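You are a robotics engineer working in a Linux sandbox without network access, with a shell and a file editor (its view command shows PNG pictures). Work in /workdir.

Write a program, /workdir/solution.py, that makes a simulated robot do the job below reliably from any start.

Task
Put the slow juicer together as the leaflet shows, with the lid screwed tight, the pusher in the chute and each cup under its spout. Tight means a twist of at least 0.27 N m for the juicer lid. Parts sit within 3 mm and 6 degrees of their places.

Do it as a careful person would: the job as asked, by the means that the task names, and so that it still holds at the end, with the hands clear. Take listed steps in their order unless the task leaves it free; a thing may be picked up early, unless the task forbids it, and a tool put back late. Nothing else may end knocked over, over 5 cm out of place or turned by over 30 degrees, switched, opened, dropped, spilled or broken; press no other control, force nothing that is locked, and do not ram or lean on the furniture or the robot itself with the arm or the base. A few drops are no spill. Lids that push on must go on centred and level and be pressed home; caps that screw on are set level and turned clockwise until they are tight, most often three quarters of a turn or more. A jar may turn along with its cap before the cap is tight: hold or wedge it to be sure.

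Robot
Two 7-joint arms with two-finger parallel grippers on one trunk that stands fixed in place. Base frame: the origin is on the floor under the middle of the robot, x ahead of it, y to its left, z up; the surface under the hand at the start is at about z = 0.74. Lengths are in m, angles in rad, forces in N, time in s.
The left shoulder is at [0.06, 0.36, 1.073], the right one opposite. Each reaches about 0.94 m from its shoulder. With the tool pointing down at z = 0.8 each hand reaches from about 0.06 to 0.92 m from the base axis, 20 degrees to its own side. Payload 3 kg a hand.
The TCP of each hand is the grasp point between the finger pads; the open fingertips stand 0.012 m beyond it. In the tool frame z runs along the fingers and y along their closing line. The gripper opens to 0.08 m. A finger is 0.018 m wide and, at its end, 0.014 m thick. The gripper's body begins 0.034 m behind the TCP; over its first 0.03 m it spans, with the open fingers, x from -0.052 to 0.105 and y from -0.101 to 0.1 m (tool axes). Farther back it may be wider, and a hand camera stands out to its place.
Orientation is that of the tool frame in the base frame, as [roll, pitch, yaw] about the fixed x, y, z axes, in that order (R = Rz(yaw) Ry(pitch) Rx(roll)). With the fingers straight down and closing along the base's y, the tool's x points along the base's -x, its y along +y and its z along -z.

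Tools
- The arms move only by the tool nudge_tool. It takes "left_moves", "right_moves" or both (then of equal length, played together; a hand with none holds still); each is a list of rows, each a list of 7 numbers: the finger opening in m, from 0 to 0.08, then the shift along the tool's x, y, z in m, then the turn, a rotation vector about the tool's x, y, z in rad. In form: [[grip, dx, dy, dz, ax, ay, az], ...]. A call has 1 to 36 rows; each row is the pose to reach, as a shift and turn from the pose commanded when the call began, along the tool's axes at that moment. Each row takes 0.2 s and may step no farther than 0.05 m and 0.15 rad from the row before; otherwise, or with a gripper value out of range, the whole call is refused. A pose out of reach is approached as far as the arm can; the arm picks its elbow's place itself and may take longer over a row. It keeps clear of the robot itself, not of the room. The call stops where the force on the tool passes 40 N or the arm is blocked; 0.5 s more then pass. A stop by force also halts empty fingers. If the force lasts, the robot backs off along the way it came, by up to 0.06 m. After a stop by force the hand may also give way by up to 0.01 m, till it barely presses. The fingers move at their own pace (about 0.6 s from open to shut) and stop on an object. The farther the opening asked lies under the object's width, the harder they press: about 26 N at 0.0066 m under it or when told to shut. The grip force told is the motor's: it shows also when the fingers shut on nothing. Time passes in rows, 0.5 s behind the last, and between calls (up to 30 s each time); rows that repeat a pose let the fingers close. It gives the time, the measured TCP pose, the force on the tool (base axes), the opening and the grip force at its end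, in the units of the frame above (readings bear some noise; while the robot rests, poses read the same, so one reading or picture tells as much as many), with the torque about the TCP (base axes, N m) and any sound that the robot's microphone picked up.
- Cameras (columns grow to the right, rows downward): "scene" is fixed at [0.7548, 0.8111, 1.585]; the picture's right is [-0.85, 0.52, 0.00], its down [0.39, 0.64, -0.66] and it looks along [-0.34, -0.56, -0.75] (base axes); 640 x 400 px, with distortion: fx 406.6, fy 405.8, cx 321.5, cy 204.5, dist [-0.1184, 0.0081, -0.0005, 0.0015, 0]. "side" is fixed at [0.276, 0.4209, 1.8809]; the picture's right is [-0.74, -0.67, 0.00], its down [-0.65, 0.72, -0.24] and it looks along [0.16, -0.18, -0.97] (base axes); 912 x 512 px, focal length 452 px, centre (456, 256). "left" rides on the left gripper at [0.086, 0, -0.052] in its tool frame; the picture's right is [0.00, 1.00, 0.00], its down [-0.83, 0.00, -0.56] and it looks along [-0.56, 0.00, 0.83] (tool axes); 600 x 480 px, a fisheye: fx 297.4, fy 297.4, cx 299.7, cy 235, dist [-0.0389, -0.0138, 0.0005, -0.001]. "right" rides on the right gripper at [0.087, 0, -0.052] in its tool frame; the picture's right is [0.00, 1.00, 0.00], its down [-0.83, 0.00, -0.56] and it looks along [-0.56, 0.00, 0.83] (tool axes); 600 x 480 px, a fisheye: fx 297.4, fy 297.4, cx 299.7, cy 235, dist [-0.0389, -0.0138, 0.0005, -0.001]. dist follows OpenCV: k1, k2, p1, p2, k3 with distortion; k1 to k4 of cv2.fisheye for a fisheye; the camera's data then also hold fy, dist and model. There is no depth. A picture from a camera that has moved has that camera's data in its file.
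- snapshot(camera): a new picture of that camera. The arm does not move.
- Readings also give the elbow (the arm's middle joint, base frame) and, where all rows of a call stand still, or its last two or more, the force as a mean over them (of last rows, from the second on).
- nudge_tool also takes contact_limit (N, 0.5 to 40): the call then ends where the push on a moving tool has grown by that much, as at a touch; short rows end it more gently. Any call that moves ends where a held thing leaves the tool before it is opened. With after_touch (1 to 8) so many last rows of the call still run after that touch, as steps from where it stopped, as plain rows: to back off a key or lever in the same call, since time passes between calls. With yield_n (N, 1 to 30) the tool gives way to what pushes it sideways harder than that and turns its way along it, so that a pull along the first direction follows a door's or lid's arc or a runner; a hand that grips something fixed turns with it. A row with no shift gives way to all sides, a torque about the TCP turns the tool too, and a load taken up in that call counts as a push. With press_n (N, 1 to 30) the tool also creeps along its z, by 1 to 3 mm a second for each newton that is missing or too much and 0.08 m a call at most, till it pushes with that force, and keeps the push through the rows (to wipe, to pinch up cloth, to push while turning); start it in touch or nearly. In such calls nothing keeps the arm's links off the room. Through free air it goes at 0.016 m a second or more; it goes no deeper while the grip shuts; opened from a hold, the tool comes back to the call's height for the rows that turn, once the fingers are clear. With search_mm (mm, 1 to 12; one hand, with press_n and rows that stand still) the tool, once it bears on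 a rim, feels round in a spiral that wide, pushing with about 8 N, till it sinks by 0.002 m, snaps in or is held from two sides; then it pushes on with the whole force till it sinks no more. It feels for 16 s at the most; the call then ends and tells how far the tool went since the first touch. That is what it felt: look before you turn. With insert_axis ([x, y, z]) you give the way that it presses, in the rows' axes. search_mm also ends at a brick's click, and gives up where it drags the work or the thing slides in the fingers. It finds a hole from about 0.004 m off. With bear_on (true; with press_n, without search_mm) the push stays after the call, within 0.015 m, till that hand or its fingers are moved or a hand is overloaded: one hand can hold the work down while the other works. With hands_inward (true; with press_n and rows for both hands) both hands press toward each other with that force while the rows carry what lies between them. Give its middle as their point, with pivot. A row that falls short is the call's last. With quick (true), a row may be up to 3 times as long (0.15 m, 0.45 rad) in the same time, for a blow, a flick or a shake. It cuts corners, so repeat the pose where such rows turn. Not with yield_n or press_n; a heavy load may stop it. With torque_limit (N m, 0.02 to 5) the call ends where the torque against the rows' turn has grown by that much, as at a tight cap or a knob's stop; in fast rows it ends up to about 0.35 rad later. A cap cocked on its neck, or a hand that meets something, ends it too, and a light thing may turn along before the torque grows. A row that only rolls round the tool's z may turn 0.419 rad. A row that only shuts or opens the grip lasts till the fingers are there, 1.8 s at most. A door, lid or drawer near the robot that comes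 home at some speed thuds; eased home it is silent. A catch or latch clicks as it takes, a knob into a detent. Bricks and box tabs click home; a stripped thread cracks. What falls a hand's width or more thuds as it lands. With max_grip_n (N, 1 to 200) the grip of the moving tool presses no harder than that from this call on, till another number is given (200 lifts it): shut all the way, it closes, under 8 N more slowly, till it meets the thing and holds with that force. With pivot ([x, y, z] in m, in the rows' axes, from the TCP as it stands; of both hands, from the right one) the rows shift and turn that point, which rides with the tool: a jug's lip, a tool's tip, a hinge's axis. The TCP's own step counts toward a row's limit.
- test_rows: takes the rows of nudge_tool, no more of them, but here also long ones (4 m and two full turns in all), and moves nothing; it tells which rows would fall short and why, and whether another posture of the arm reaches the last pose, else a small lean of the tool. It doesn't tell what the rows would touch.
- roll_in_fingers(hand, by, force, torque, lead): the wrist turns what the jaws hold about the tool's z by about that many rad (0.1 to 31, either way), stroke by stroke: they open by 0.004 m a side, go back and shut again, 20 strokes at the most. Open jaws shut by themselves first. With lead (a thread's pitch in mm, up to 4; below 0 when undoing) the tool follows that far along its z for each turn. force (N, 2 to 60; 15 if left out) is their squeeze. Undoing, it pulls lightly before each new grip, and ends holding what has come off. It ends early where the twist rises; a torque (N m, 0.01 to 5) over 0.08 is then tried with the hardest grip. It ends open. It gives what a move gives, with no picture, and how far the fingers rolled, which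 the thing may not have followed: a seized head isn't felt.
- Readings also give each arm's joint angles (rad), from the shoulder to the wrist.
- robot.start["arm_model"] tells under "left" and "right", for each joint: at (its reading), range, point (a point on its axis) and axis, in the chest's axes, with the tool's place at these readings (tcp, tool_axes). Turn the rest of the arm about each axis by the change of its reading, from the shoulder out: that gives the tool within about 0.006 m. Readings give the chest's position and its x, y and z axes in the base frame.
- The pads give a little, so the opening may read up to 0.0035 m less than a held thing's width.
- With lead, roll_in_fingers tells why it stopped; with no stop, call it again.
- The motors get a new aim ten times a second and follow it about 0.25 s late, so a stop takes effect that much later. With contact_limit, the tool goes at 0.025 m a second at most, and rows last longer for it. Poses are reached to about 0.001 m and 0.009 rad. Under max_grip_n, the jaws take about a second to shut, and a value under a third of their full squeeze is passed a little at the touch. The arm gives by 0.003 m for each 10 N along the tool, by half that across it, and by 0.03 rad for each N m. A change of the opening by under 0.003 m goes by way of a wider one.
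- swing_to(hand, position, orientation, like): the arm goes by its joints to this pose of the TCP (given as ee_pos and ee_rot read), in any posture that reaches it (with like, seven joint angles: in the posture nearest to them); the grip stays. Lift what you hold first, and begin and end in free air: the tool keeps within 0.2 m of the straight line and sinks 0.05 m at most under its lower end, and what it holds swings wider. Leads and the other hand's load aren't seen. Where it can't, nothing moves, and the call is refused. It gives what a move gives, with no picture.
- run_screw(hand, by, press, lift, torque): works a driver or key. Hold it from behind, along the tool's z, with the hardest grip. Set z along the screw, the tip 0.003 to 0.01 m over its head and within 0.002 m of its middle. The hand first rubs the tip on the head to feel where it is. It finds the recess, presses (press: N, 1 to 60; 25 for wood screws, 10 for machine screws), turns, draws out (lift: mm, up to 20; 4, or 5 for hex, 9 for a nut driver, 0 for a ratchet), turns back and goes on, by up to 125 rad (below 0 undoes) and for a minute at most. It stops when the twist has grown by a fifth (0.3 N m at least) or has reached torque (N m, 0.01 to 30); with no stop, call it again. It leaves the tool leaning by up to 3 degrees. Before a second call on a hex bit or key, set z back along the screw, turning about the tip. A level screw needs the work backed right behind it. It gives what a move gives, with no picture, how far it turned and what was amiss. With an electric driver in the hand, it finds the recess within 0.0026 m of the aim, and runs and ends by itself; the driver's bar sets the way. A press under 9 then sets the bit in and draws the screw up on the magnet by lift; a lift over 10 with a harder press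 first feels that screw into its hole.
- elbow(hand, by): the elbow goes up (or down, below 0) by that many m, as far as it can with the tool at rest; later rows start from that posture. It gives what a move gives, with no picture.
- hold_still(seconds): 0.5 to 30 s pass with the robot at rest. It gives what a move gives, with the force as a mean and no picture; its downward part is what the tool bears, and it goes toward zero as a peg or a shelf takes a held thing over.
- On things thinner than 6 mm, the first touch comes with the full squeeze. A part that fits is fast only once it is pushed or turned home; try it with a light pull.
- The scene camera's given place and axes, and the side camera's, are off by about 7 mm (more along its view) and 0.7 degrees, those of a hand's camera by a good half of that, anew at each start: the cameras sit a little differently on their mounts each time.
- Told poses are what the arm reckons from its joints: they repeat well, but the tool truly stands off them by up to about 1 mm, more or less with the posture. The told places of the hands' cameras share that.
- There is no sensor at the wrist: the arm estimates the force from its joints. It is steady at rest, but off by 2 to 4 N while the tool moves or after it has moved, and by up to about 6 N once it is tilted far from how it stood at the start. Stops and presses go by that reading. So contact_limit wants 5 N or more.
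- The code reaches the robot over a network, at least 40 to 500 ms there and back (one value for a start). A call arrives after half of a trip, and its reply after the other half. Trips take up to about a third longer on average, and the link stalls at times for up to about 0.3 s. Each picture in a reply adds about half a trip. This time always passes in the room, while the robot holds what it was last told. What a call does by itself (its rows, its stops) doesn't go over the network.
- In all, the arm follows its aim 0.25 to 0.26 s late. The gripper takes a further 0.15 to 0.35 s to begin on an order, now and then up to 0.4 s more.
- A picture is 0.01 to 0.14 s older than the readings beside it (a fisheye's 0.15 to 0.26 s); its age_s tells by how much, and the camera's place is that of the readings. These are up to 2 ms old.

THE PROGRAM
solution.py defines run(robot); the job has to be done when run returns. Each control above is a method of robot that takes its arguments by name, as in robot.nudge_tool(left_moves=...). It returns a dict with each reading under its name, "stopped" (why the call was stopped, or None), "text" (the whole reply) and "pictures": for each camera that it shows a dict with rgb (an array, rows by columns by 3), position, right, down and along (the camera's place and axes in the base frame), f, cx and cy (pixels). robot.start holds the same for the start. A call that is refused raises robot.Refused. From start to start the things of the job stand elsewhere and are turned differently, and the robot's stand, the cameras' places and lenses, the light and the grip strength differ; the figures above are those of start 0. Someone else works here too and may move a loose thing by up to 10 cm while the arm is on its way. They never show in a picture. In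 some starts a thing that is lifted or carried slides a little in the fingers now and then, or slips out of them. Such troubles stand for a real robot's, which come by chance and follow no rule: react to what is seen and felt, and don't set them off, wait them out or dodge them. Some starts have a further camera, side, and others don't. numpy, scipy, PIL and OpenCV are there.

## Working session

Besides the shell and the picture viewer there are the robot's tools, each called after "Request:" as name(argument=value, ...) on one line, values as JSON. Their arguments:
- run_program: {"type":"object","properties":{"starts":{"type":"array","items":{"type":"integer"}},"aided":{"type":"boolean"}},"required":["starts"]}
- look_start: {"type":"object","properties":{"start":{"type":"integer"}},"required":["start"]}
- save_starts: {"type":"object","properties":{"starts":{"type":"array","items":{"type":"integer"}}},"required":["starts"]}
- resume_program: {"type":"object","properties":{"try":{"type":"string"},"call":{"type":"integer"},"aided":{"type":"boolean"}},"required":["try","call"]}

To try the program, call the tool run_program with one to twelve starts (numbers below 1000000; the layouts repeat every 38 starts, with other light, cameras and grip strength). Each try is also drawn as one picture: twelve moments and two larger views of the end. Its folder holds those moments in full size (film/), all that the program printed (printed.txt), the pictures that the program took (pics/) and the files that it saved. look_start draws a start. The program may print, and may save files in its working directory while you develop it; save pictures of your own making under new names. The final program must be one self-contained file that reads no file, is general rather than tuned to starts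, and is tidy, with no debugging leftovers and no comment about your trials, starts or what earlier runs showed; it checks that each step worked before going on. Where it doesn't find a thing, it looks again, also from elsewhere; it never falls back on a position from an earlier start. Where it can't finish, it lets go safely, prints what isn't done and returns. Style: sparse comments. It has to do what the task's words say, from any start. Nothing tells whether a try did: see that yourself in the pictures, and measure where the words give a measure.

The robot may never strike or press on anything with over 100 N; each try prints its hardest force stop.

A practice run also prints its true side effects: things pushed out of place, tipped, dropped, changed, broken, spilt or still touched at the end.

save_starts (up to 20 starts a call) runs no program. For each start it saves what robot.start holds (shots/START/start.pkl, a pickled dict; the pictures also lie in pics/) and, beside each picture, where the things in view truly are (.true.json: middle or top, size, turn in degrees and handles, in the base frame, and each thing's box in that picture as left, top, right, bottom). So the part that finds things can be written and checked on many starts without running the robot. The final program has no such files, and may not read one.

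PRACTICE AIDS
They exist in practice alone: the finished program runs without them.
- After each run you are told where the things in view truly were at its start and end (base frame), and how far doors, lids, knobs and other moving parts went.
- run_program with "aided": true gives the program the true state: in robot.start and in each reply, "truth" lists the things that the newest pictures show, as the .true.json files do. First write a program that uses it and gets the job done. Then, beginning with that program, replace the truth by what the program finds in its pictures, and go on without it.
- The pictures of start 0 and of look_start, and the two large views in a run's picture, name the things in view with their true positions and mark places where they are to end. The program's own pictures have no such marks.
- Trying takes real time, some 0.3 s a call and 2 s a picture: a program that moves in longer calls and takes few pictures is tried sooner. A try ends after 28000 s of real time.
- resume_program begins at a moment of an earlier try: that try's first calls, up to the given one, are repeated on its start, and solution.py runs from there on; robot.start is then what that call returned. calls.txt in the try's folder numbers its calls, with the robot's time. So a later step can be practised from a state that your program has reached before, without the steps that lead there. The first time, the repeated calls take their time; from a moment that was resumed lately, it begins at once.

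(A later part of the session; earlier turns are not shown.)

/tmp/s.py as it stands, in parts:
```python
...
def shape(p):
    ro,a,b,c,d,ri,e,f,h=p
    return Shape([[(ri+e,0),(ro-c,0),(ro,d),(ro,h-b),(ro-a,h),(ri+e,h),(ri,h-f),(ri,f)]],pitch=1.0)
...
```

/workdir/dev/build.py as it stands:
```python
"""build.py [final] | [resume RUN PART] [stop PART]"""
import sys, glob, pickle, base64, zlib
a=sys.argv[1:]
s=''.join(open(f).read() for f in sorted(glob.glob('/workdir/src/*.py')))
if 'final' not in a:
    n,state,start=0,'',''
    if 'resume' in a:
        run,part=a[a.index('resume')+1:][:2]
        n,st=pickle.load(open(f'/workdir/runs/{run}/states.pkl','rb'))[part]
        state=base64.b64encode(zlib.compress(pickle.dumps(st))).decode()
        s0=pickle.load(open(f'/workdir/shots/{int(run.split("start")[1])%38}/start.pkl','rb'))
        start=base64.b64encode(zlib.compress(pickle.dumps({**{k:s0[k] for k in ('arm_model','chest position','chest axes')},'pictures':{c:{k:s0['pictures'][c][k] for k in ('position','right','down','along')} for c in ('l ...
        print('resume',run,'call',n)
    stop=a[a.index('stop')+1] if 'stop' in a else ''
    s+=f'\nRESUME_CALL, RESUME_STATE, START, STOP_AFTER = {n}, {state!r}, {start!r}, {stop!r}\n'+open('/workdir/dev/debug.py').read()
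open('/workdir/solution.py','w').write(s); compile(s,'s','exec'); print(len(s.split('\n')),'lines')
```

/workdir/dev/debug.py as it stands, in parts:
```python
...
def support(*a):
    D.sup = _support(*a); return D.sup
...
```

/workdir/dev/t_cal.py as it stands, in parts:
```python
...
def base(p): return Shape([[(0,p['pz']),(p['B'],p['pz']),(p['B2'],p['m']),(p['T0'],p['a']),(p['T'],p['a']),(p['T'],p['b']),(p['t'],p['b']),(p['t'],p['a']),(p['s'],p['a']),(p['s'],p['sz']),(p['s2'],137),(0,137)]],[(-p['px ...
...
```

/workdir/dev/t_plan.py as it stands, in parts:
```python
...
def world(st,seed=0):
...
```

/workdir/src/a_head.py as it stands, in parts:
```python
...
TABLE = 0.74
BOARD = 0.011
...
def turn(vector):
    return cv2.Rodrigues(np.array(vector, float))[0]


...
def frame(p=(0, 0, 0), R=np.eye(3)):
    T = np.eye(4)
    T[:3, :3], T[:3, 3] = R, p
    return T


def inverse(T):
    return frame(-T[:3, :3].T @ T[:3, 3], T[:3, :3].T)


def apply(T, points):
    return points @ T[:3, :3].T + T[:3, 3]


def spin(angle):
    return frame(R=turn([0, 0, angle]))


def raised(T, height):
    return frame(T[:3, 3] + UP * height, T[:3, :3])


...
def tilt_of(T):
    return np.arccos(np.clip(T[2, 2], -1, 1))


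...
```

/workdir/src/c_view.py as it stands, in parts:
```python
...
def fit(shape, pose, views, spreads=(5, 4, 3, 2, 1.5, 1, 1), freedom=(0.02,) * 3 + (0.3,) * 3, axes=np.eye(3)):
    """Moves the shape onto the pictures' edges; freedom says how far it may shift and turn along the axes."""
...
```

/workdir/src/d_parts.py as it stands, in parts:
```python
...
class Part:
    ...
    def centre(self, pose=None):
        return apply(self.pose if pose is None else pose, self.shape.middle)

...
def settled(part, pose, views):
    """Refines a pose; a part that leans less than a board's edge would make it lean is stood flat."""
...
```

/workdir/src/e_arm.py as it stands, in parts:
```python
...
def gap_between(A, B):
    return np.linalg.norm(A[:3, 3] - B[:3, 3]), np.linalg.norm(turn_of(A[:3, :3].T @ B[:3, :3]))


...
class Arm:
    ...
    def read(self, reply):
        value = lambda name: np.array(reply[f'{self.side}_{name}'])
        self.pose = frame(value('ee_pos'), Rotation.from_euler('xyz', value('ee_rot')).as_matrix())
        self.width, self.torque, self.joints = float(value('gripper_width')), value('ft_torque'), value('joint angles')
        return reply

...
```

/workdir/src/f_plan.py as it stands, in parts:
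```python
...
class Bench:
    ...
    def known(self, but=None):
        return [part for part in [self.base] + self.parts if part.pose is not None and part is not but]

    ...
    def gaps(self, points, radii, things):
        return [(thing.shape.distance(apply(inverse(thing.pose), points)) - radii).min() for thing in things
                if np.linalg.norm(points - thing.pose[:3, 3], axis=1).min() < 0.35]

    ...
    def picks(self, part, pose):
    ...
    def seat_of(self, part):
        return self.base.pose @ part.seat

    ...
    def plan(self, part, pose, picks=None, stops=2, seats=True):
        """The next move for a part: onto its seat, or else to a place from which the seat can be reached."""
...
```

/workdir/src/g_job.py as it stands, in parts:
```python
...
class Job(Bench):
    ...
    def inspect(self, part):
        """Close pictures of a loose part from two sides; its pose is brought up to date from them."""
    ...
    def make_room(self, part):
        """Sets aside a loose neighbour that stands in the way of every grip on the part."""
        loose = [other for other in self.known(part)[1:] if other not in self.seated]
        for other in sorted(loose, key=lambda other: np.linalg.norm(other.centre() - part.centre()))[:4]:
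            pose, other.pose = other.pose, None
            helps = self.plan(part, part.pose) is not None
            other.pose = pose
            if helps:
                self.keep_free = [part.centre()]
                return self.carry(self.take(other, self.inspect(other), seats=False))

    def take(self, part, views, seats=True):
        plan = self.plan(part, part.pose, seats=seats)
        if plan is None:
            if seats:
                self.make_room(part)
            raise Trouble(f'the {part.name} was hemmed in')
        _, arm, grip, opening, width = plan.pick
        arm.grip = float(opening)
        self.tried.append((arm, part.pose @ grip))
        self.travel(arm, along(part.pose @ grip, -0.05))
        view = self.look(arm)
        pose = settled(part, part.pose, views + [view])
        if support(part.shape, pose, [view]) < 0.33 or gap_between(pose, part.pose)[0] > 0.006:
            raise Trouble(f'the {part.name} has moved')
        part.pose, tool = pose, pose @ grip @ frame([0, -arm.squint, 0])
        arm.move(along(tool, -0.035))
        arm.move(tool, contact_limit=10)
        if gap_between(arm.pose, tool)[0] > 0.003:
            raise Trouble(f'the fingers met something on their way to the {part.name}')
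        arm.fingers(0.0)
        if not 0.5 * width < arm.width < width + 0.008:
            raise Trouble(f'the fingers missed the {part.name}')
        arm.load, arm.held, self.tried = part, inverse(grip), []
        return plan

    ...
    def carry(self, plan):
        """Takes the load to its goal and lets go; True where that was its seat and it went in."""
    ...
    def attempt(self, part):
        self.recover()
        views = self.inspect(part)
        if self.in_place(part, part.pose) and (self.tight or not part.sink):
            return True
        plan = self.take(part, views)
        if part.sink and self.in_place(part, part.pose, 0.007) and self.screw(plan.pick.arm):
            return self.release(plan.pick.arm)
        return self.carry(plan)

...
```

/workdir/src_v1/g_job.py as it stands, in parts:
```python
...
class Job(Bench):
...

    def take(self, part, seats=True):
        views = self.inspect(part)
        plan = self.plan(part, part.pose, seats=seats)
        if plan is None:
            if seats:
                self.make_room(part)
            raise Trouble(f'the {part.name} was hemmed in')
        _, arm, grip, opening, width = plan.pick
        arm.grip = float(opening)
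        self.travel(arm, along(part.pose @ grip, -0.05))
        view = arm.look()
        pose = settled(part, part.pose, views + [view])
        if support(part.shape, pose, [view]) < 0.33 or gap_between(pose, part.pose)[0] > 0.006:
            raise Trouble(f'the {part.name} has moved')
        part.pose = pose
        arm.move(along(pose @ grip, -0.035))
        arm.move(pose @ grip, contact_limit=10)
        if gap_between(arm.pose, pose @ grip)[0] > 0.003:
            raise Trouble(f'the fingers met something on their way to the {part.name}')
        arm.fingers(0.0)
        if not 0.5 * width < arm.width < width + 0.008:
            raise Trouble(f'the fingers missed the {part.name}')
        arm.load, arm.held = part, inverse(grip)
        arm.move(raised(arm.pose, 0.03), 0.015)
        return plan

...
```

```bash
cd /workdir && python3 - <<'E'
def sub(path, old, new, count=1):
    s=open(path).read(); assert old in s, (path, old[:60]); open(path,'w').write(s.replace(old,new,count))
g='src/g_job.py'
sub(g,'''        pose = settled(part, part.pose, views + [view])
        if support(part.shape, pose, [view]) < 0.33 or gap_between(pose, part.pose)[0] > 0.006:''','''        pose = fit(part.shape, part.pose, [view], freedom=(0.003, 0.003, 0.0002, 0.002, 0.002, 0.02))
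        if support(part.shape, pose, [view]) < 0.28 or gap_between(pose, part.pose)[0] > 0.007:''')
sub(g,"def take(self, part, views, seats=True):","def take(self, part, seats=True):")
sub(g,"                return self.carry(self.take(other, self.inspect(other), seats=False))","                self.inspect(other)\n                return self.carry(self.take(other, seats=False))")
sub(g,"        views = self.inspect(part)\n        if self.in_place","        self.inspect(part)\n        if self.in_place")
sub(g,"plan = self.take(part, views)","plan = self.take(part)")
E
cat > dev/t_fall.py <<'E'
from t_plan import *
TILT={'juice cup':89.3,'pulp cup':89.3,'bowl':90,'cage':90,'sieve':81,'auger':83,'lid':114,'pusher':82}
def fallen(J,p,rng,tilt):
    a,b=p.centre()[:2],J.seat_of(p)[:2,3]
    for _ in range(200):
        xy=a+(b-a)*rng.uniform(0,1)+rng.normal(0,0.05,2); h=rng.uniform(0,7)
        T=frame([*xy,0])@spin(h)@frame(R=turn([0,np.radians(tilt),0]))@spin(rng.uniform(0,7))@frame(-p.shape.middle); pts=apply(T,p.shape.creases[:,:3])
        on=[(np.abs(apply(inverse(B.pose),pts)[:,:2])<[.15,.13]).all(1).any() for B in J.boards]
        T=raised(T,TABLE+BOARD*any(on)-pts[:,2].min()); pts=apply(T,p.shape.creases[:,:3])
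        if xy[0]>0.24 and min(J.gaps(pts,0.0,J.known(p)+J.leaflets)+[1])>0: return T
if __name__=='__main__':
  rng=np.random.default_rng(int(sys.argv[1])); names=sys.argv[3:]; res={n:[] for n in names}; t0=time.time()
  for k in range(int(sys.argv[2])):
    st=rng.integers(20); J=world(st)
    for p in J.parts:
        if p.name in names and p.pose is not None:
            p.pose=T=fallen(J,p,rng,TILT[p.name] if rng.uniform()<0.85 else 0); s=''; t1=time.time()
            for _ in range(4 if T is not None else 0):
                P=J.plan(p,p.pose)
                if P is None: s+='X' if J.picks(p,p.pose) else 'N'; break
                s+='S' if P.seats else 'l' if tilt_of(P.goal)>1.1 else 'u'; p.pose=P.goal
                if P.seats: break
            if s[-1:] in 'XN' and T is not None: s+='(%d %.0f,%.0f t%.0f h%.0f)'%(st,*(1000*(p.centre(T)-J.base.pose[:3,3])[:2]),np.degrees(tilt_of(T)),np.degrees(np.arctan2(T[1,2],T[0,2])))
            res[p.name].append(s+('[%.0fs]'%(time.time()-t1))*(time.time()-t1>12))
        p.pose=J.seat_of(p); J.seated.append(p)
  for n in names: print(n,' '.join(res[n]))
  print('%.0fs'%(time.time()-t0))
E
python3 dev/build.py; (timeout 560 python3 dev/t_fall.py 1 20 "juice cup" sieve pusher > /tmp/o1 2>&1 &  timeout 560 python3 dev/t_fall.py 2 20 "pulp cup" auger > /tmp/o2 2>&1; wait); cat /tmp/o1 /tmp/o2
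```

```text
1470 lines
juice cup S S uS N(17 -33,-398 t89 h126) N(16 -134,-37 t89 h11) S luS N(0 -141,15 t89 h13) uS N(9 -28,-178 t89 h-143) N(11 136,-119 t89 h-104) S uS uS S N(18 -44,-151 t89 h28) uS uS luS luS
sieve uS uS uS S N(16 -141,27 t81 h30) N(2 -104,66 t81 h-63) uS uS uS uS S uS uS uS uS uS N(7 -149,8 t81 h3) N(19 -163,44 t81 h-3) N(19 -145,52 t81 h-37) uS
pusher S uS uS uS uS uS uS uS uS uS uS uS S uS uS luS[17s] S uS N(19 -98,-10 t82 h59) uS
182s
pulp cup uS N(5 -120,-97 t89 h-3) S uS uS uS uS S uS N(5 -114,-63 t89 h19) N(10 -78,-147 t89 h-99) S luS uS N(16 -88,-67 t89 h103) N(12 -65,-131 t89 h9) N(8 -121,-55 t89 h19) uS N(10 -111,-144 t89 h-172) N(13 79,-182 t89 h-65)
auger luS[14s] uS uS N(4 115,1 t83 h163) uS uS uS S uS uS N(10 -35,-171 t83 h6) luS uS uS N(16 -157,-419 t83 h111) luS luS uS S uS
115s
```

```bash
cd /workdir && wc -l src/*.py dev/*.py && cat src/a_*.py src/b_*.py src/c_*.py
```

```text
    88 src/a_head.py
    79 src/b_shape.py
   170 src/c_view.py
   218 src/d_parts.py
   180 src/e_arm.py
   186 src/f_plan.py
   403 src/g_job.py
    42 dev/ba.py
    16 dev/build.py
    32 dev/cal1.py
    21 dev/col.py
   143 dev/debug.py
    18 dev/e1.py
    29 dev/e2.py
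    30 dev/e3.py
    43 dev/e4.py
    21 dev/e5.py
    30 dev/e5h.py
    14 dev/e6.py
    26 dev/e7.py
    44 dev/fit0.py
    33 dev/geo.py
     7 dev/h1.py
    52 dev/joint.py
    29 dev/lay.py
    42 dev/lib0.py
    17 dev/mont.py
    86 dev/old_solution.py
     7 dev/pics.py
    11 dev/s1.py
    20 dev/scan.py
    84 dev/shape1.py
    18 dev/shapes.py
    18 dev/show.py
    19 dev/t_cal.py
    27 dev/t_fall.py
    30 dev/t_find.py
    13 dev/t_look.py
    34 dev/t_plan.py
    16 dev/t_why.py
    28 dev/util.py
  2424 total
"""Assembles the slow juicer: cups, bowl, seal, cage, sieve, auger, lid, pusher.

The hand cameras find each part by fitting its outline; the same fit measures how a part lies in the fingers.
"""
from collections import namedtuple
from contextlib import suppress

import cv2
import numpy as np
from scipy.spatial.transform import Rotation

MM = 0.001
TABLE = 0.74
BOARD = 0.011
UP = np.array([0.0, 0.0, 1.0])
DOWN = np.diag([-1.0, 1.0, -1.0])


# ---------------------------------------------------------------- geometry

def turn(vector):
    return cv2.Rodrigues(np.array(vector, float))[0]


def turn_of(R):
    return Rotation.from_matrix(R).as_rotvec()


def unit(v):
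    return v / (np.linalg.norm(v, axis=-1, keepdims=True) + 1e-12)


def wrap(angle, period=2 * np.pi):
    return (angle + period / 2) % period - period / 2


def frame(p=(0, 0, 0), R=np.eye(3)):
    T = np.eye(4)
    T[:3, :3], T[:3, 3] = R, p
    return T


def inverse(T):
    return frame(-T[:3, :3].T @ T[:3, 3], T[:3, :3].T)


def apply(T, points):
    return points @ T[:3, :3].T + T[:3, 3]


def spin(angle):
    return frame(R=turn([0, 0, angle]))


def raised(T, height):
    return frame(T[:3, 3] + UP * height, T[:3, :3])


def along(T, distance):
    return frame(T[:3, 3] + T[:3, 2] * distance, T[:3, :3])


def tilt_of(T):
    return np.arccos(np.clip(T[2, 2], -1, 1))


def yaw_of(T):
    return np.arctan2(T[1, 0] - T[0, 1], T[0, 0] + T[1, 1])


def skyward(T):
    """The direction round the frame's own z in which its side faces up."""
    return np.arctan2(T[2, 1], T[2, 0])


def pointing(yaw, pitch=0.0):
    return turn([0, 0, yaw]) @ turn([0, -pitch, 0]) @ DOWN


def between(A, B, t):
    R = A[:3, :3] @ turn(t * turn_of(A[:3, :3].T @ B[:3, :3]))
    return frame(A[:3, 3] + t * (B[:3, 3] - A[:3, 3]), R)


def box_corners(box):
    return np.array(np.meshgrid(*np.reshape(box, (3, 2)))).reshape(3, -1).T


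# ---------------------------------------------------------------- shapes

class Shape:
    """Turned profiles [(r, z), ...] and boxes (x0, x1, y0, y1, z0, z1), in mm, standing on z = 0."""

    def __init__(self, profiles=(), boxes=(), rings=(), clear=False, pitch=3.0):
        self.profiles = [np.array(p, float) * MM for p in profiles]
        self.boxes = [np.reshape(b, (3, 2)) * MM for b in boxes]
        self.clear, self.pitch = clear, pitch * MM
        self.radius = max([p[:, 0].max() for p in self.profiles], default=0.0)
        self.height = max([p[:, 1].max() for p in self.profiles] + [b[2, 1] for b in self.boxes])
        self.middle = UP * self.height / 2
        self.walls, creases = [], []
        filled = np.zeros((640, 320), np.uint8)
        for p in self.profiles:
            cv2.fillPoly(filled, [np.int32(np.round(p * 2000 + [0, 160]))], 1)
            step = np.roll(p, -1, 0) - p
            normals = unit(np.c_[step[:, 1], -step[:, 0]])
            for k in np.flatnonzero(p[:, 0] > 0):
                self.walls.append((p[k], step[k], normals[k]))
                creases.append(self._circle(*p[k], normals[k - 1], normals[k]))
        for y, r, z in rings:
            creases.append(self._circle(r * MM, z * MM, [0, 1], [0, -1]) + np.r_[0, y * MM, np.zeros(10)])
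        creases += [line for box in self.boxes for line in self._box_lines(box)]
        self.creases = np.vstack(creases)
        outside, inside = (cv2.distanceTransform(m, cv2.DIST_L2, 5) for m in (1 - filled, filled))
        self.field = np.minimum(outside - inside, 400) / 2000

    def _circle(self, r, z, first, second):
        a = np.linspace(0, 2 * np.pi, int(2 * np.pi * r / self.pitch) + 6, endpoint=False)[:, None]
        out = np.hstack([np.cos(a), np.sin(a), 0 * a])
        return np.hstack([out * r + UP * z, np.cross(UP, out)] + [out * n[0] + UP * n[1] for n in (first, second)])

    def _box_lines(self, box):
        for k in range(3):
            i, j = (k + 1) % 3, (k + 2) % 3
            for a, b in ((0, 0), (0, 1), (1, 0), (1, 1)):
                line = np.zeros((max(1, int(np.ptp(box[k]) / self.pitch)), 12))
                line[:, k] = box[k, 0] + np.ptp(box[k]) * (np.arange(len(line)) + 0.5) / len(line)
                line[:, [i, j, 3 + k, 6 + i, 9 + j]] = box[i, a], box[j, b], 1, 2 * a - 1, 2 * b - 1
                yield line

    def distance(self, points):
        r, z = np.hypot(points[..., 0], points[..., 1]), points[..., 2]
        d = self.field[np.clip(z * 2000 + 160.5, 0, 639).astype(int), np.minimum(r * 2000 + 0.5, 319).astype(int)]
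        for box in self.boxes:
            over = np.maximum(box[:, 0] - points, points - box[:, 1])
            d = np.minimum(d, np.linalg.norm(np.maximum(over, 0), axis=-1) + np.minimum(over.max(-1), 0))
        return d

    def outline(self, eye):
        """Points, tangents and weights of the edges that show from this place."""
        points, tangents, first, second = np.split(self.creases, 4, 1)
        facing = [((eye - points) * n).sum(1) > 0 for n in (first, second)]
        weights = np.where(facing[0] != facing[1], 1.0, 0.35 * (facing[0] | self.clear))
        for start, step, (nr, nz) in self.walls:
            count = int(np.linalg.norm(step) / self.pitch)
            cos = (nr * start[0] + nz * (start[1] - eye[2])) / (nr * np.hypot(*eye[:2]) + 1e-12)
            for side in (-1, 1) if count and abs(cos) < 0.97 else ():
                a = np.arctan2(eye[1], eye[0]) + side * np.arccos(cos)
                plane = np.array([[np.cos(a), np.sin(a), 0], UP])
                line = (start + step * (np.arange(count)[:, None] + 0.5) / count) @ plane
                points, weights = np.vstack([points, line]), np.r_[weights, np.ones(count)]
                tangents = np.vstack([tangents, np.tile(unit(step @ plane), (count, 1))])
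        points, tangents, weights = (v[weights > 0] for v in (points, tangents, weights))
        shows = ~self.hides(points, eye)
        return points[shows], tangents[shows], weights[shows]

    def hides(self, points, eye):
        hidden, left = np.zeros(len(points), bool), np.arange(0 if self.clear else len(points))
        way, gone = unit(points - eye), np.linalg.norm(points - eye, axis=1) - 0.002
        for _ in range(30):
            if len(left):
                d = self.distance(eye + way[left] * gone[left, None])
                hidden[left], gone[left] = d < -0.0007, gone[left] - np.maximum(d, 0.0012)
                left = left[~hidden[left] & (gone[left] > 0)]
        return hidden


# ---------------------------------------------------------------- pictures

def finger_boxes(opening):
    for side in (-1, 1):
        for x, y0, y1, z0, z1 in ((9, 0, 14, -5, 12), (10, 7, 20, -14, -5), (10.5, 9, 26, -34, -14)):
            y = sorted(side * (opening / 2 + v * MM) for v in (y0, y1))
            yield np.array([-x * MM, x * MM, *y, z0 * MM, z1 * MM])


def told_pose(picture):
    return frame(picture['position'], np.array([picture[k] for k in ('right', 'down', 'along')]).T)


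class View:
    """A hand camera's picture. The mount is the camera's true pose in its told frame; screens are things that may hide others.

    A tone is log brightness, red over green and green over blue, each relative to the table's wood.
    """

    def __init__(self, picture, tool, opening, mount, screens=()):
        self.told, self.screens = told_pose(picture), screens
        self.f, self.centre = picture['f'], np.array([picture['cx'], picture['cy']])
        self.lens, self.tool, self.opening = picture['dist'], tool, opening
        rgb = cv2.GaussianBlur(np.float32(picture['rgb']), (0, 0), 0.7)
        level = cv2.GaussianBlur(rgb, (0, 0), 3) + 30
        mix = np.float32([[1 / 3, 1 / 3, 1 / 3], [1, 0, -1], [0.5, -1, 0.5]]).T
        self.slopes = [cv2.Scharr(rgb, -1, *d) / (32 * level) @ mix for d in ((1, 0), (0, 1))]
        self.lit = np.zeros(rgb.shape[:2], np.uint8)
        cv2.circle(self.lit, np.int32(self.centre), int(self.f * 0.98), 1, -1)
        self.noise = 0.012 + 1.2 * np.median(np.linalg.norm(self.slopes[0], axis=2)[self.lit > 0])
        tone = np.log(rgb + 12) @ np.float32([[1 / 3, 1 / 3, 1 / 3], [1, -1, 0], [0, 1, -1]]).T
        warm = tone[(self.lit > 0) & (tone[..., 1] + tone[..., 2] > 0.25)]
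        self.tone = tone - np.median(warm[warm[:, 0] >= np.median(warm[:, 0])], 0) if len(warm) else tone
        self.mount(mount)

    def mount(self, mount):
        self.pose = self.told @ mount
        self.place, self.inward = self.pose[:3, 3], inverse(self.pose)
        hand = np.zeros_like(self.lit)
        for box in finger_boxes(self.opening):
            cv2.fillConvexPoly(hand, cv2.convexHull(np.int32(self.project(apply(self.tool, box_corners(box))))), 1)
        body = np.linspace([0.024, -0.104, -0.034], [0.024, 0.104, -0.034], 20)
        edge = self.project(apply(self.tool, body))
        cv2.fillPoly(hand, [np.int32(np.vstack([edge, edge[[-1, 0]] + [0, 999]]))], 1)
        free = self.lit & (1 - hand)
        self.free = cv2.erode(free, np.ones((5, 5), np.uint8), borderValue=0, borderType=cv2.BORDER_CONSTANT)

    def cover(self, shape, pose):
        hull = cv2.convexHull(np.int32(self.project(apply(pose, shape.creases[:, :3]))))
        cv2.fillConvexPoly(self.free, hull, 0)
        cv2.polylines(self.free, [hull], True, 0, 5)

    def project(self, points):
        q = apply(self.inward, points)
        r = np.hypot(q[..., 0], q[..., 1]) + 1e-9
        a = np.arctan2(r, q[..., 2])
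        k, s = self.lens, np.minimum(a * a, 1.7)
        return self.centre + q[..., :2] * (self.f * a * (1 + s * (k[0] + s * (k[1] + s * (k[2] + s * k[3])))) / r)[..., None]

    def pick(self, image, uv):
        u, v = (np.clip(uv[..., k] + 0.5, 0, image.shape[1 - k] - 1).astype(int) for k in (0, 1))
        return image[v, u]

    def sees(self, points):
        return self.pick(self.free, self.project(points)) > 0

    def sample(self, image, points):
        uv = np.float32(self.project(points))
        return cv2.remap(image, uv[..., 0], uv[..., 1], cv2.INTER_LINEAR), self.pick(self.free, uv)

    def edges(self, shape, pose):
        points, tangents, weights = shape.outline(apply(inverse(pose), self.place))
        keep = self.sees(apply(pose, points))
        for screen in self.screens:
            if screen.shape is not shape and screen.pose is not None:
                keep &= ~screen.shape.hides(apply(inverse(screen.pose) @ pose, points), apply(inverse(screen.pose), self.place))
        return points[keep], tangents[keep], weights[keep]

    def match(self, points, tangents, spread):
        """For each edge point: the way across it (pixels per metre), the offset of the picture's edge, and its support."""
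        ray = points - self.place
        across, scale = unit(np.cross(ray, tangents)), self.f / np.linalg.norm(ray, axis=1, keepdims=True)
        uv, shifted, ahead = self.project(np.stack([points, points + across / scale, points + tangents * 1e-4]))
        t = unit(ahead - uv)
        n = np.c_[-t[:, 1], t[:, 0]]
        n *= ((shifted - uv) * n).sum(1, keepdims=True)
        step = max(0.5, spread / 5)
        s = np.arange(-13, 14) * step
        line = np.float32(uv[:, None] + s[:, None] * n[:, None])
        gx, gy = (cv2.remap(g, line[..., 0], line[..., 1], cv2.INTER_LINEAR) for g in self.slopes)
        tx, ty = np.float32(t.T[:, :, None, None])
        strong, stray = np.linalg.norm(gy * tx - gx * ty, axis=2), np.linalg.norm(gx * tx + gy * ty, axis=2)
        a, b, c = strong[:, :-2], strong[:, 1:-1], strong[:, 2:]
        offset = s[1:-1] + step * 0.5 * (a - c) / np.minimum(a - 2 * b + c, -1e-9)
        power = (np.maximum(b - 1.5 * stray[:, 1:-1], 0) * ((b >= a) & (b > c))) ** 2
        offset = np.where(power > 0, offset, 0)
        weight = power / (power + self.noise ** 2) * np.exp(-0.5 * (offset / spread) ** 2)
        return across * scale, (weight * offset).sum(1) / (weight.sum(1) + 1e-9), weight.max(1)


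def nudged(T, step):
    return frame(T[:3, 3] + step[:3], turn(step[3:]) @ T[:3, :3])


def normal_equations(view, edges, pose, spread, pivots):
    points, tangents, weights = edges
    points = apply(pose, points)
    across, offset, support = view.match(points, tangents @ pose[:3, :3].T, spread)
    J = np.hstack([np.hstack([across, np.cross(points - pivot, across)]) for pivot in pivots])
    weighted = J * (weights * support / (support + 0.15) / (4 + spread ** 2))[:, None]
    return weighted.T @ J, weighted.T @ offset


def fit(shape, pose, views, spreads=(5, 4, 3, 2, 1.5, 1, 1), freedom=(0.02,) * 3 + (0.3,) * 3, axes=np.eye(3)):
    """Moves the shape onto the pictures' edges; freedom says how far it may shift and turn along the axes."""
    basis = np.kron(np.eye(2), axes)
    stiffness = basis @ np.diag(np.array(freedom) ** -2.0) @ basis.T
    centred, gone = pose @ frame(shape.middle), np.zeros(6)
    for k, spread in enumerate(spreads):
        if k % 3 == 0:
            edges = [view.edges(shape, pose) for view in views]
        H, b = stiffness.copy(), -stiffness @ gone
        for view, e in zip(views, edges):
            if len(e[0]):
                dH, db = normal_equations(view, e, pose, spread, [centred[:3, 3]])
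                H, b = H + dH, b + db
        step = 1.3 * np.linalg.solve(H, b)
        centred, gone = nudged(centred, step), gone + step
        pose = centred @ frame(-shape.middle)
    return pose


def support(shape, pose, views):
    """The share of the shape's edges that the pictures confirm."""
    found, total = 0.0, 8.0
    for view in views:
        points, tangents, weights = view.edges(shape, pose)
        if len(points):
            found += weights @ view.match(apply(pose, points), tangents @ pose[:3, :3].T, 1.0)[2]
            total += weights.sum()
    return found / total


def follow(shape, expected, others, view, margin, freedom, axes=np.eye(3)):
    """Support and pose of the fit near the expected pose, or of one farther off that is better by the margin."""
    poses = [fit(shape, expected, [view], (3, 2, 1.5, 1, 1), freedom, axes)]
    poses += [fit(shape, pose, [view], (10, 8, 6, 4, 3, 2, 1.5, 1, 1), freedom, axes) for pose in [expected] + others]
    scores = np.array([support(shape, pose, [view]) for pose in poses])
    best = scores.argmax() if scores.max() > scores[0] + margin else 0
    return scores[best], poses[best]


def calibrate(shape, pose, views, spreads=(8, 8, 7, 6, 5, 4, 4, 3, 3, 2, 2, 1.5, 1.5, 1, 1, 1, 0.8, 0.8)):
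    """Finds the camera's mount and the pose of a standing shape together."""
    stiffness = np.diag(np.array([0.02, 0.02, 0.0004, 0.001, 0.001, 0.1] + [0.005] * 3 + [0.008] * 3) ** -2.0)
    mount, gone = np.eye(4), np.zeros(12)
    for spread in spreads:
        H, b = stiffness.copy(), -stiffness @ gone
        for view in views:
            view.mount(mount)
            dH, db = normal_equations(view, view.edges(shape, pose), pose, spread, [pose[:3, 3], view.place])
            basis = np.kron(np.diag([1, 1, 0, 0]), np.eye(3)) - np.kron(np.diag([0, 0, 1, 1]), view.told[:3, :3])
            H, b = H + basis.T @ dH @ basis, b + basis.T @ db
        step = 1.3 * np.linalg.solve(H, b)
        pose, mount, gone = nudged(pose, step[:6]), nudged(mount, step[6:]), gone + step
    for view in views:
        view.mount(mount)
    return pose, mount
```

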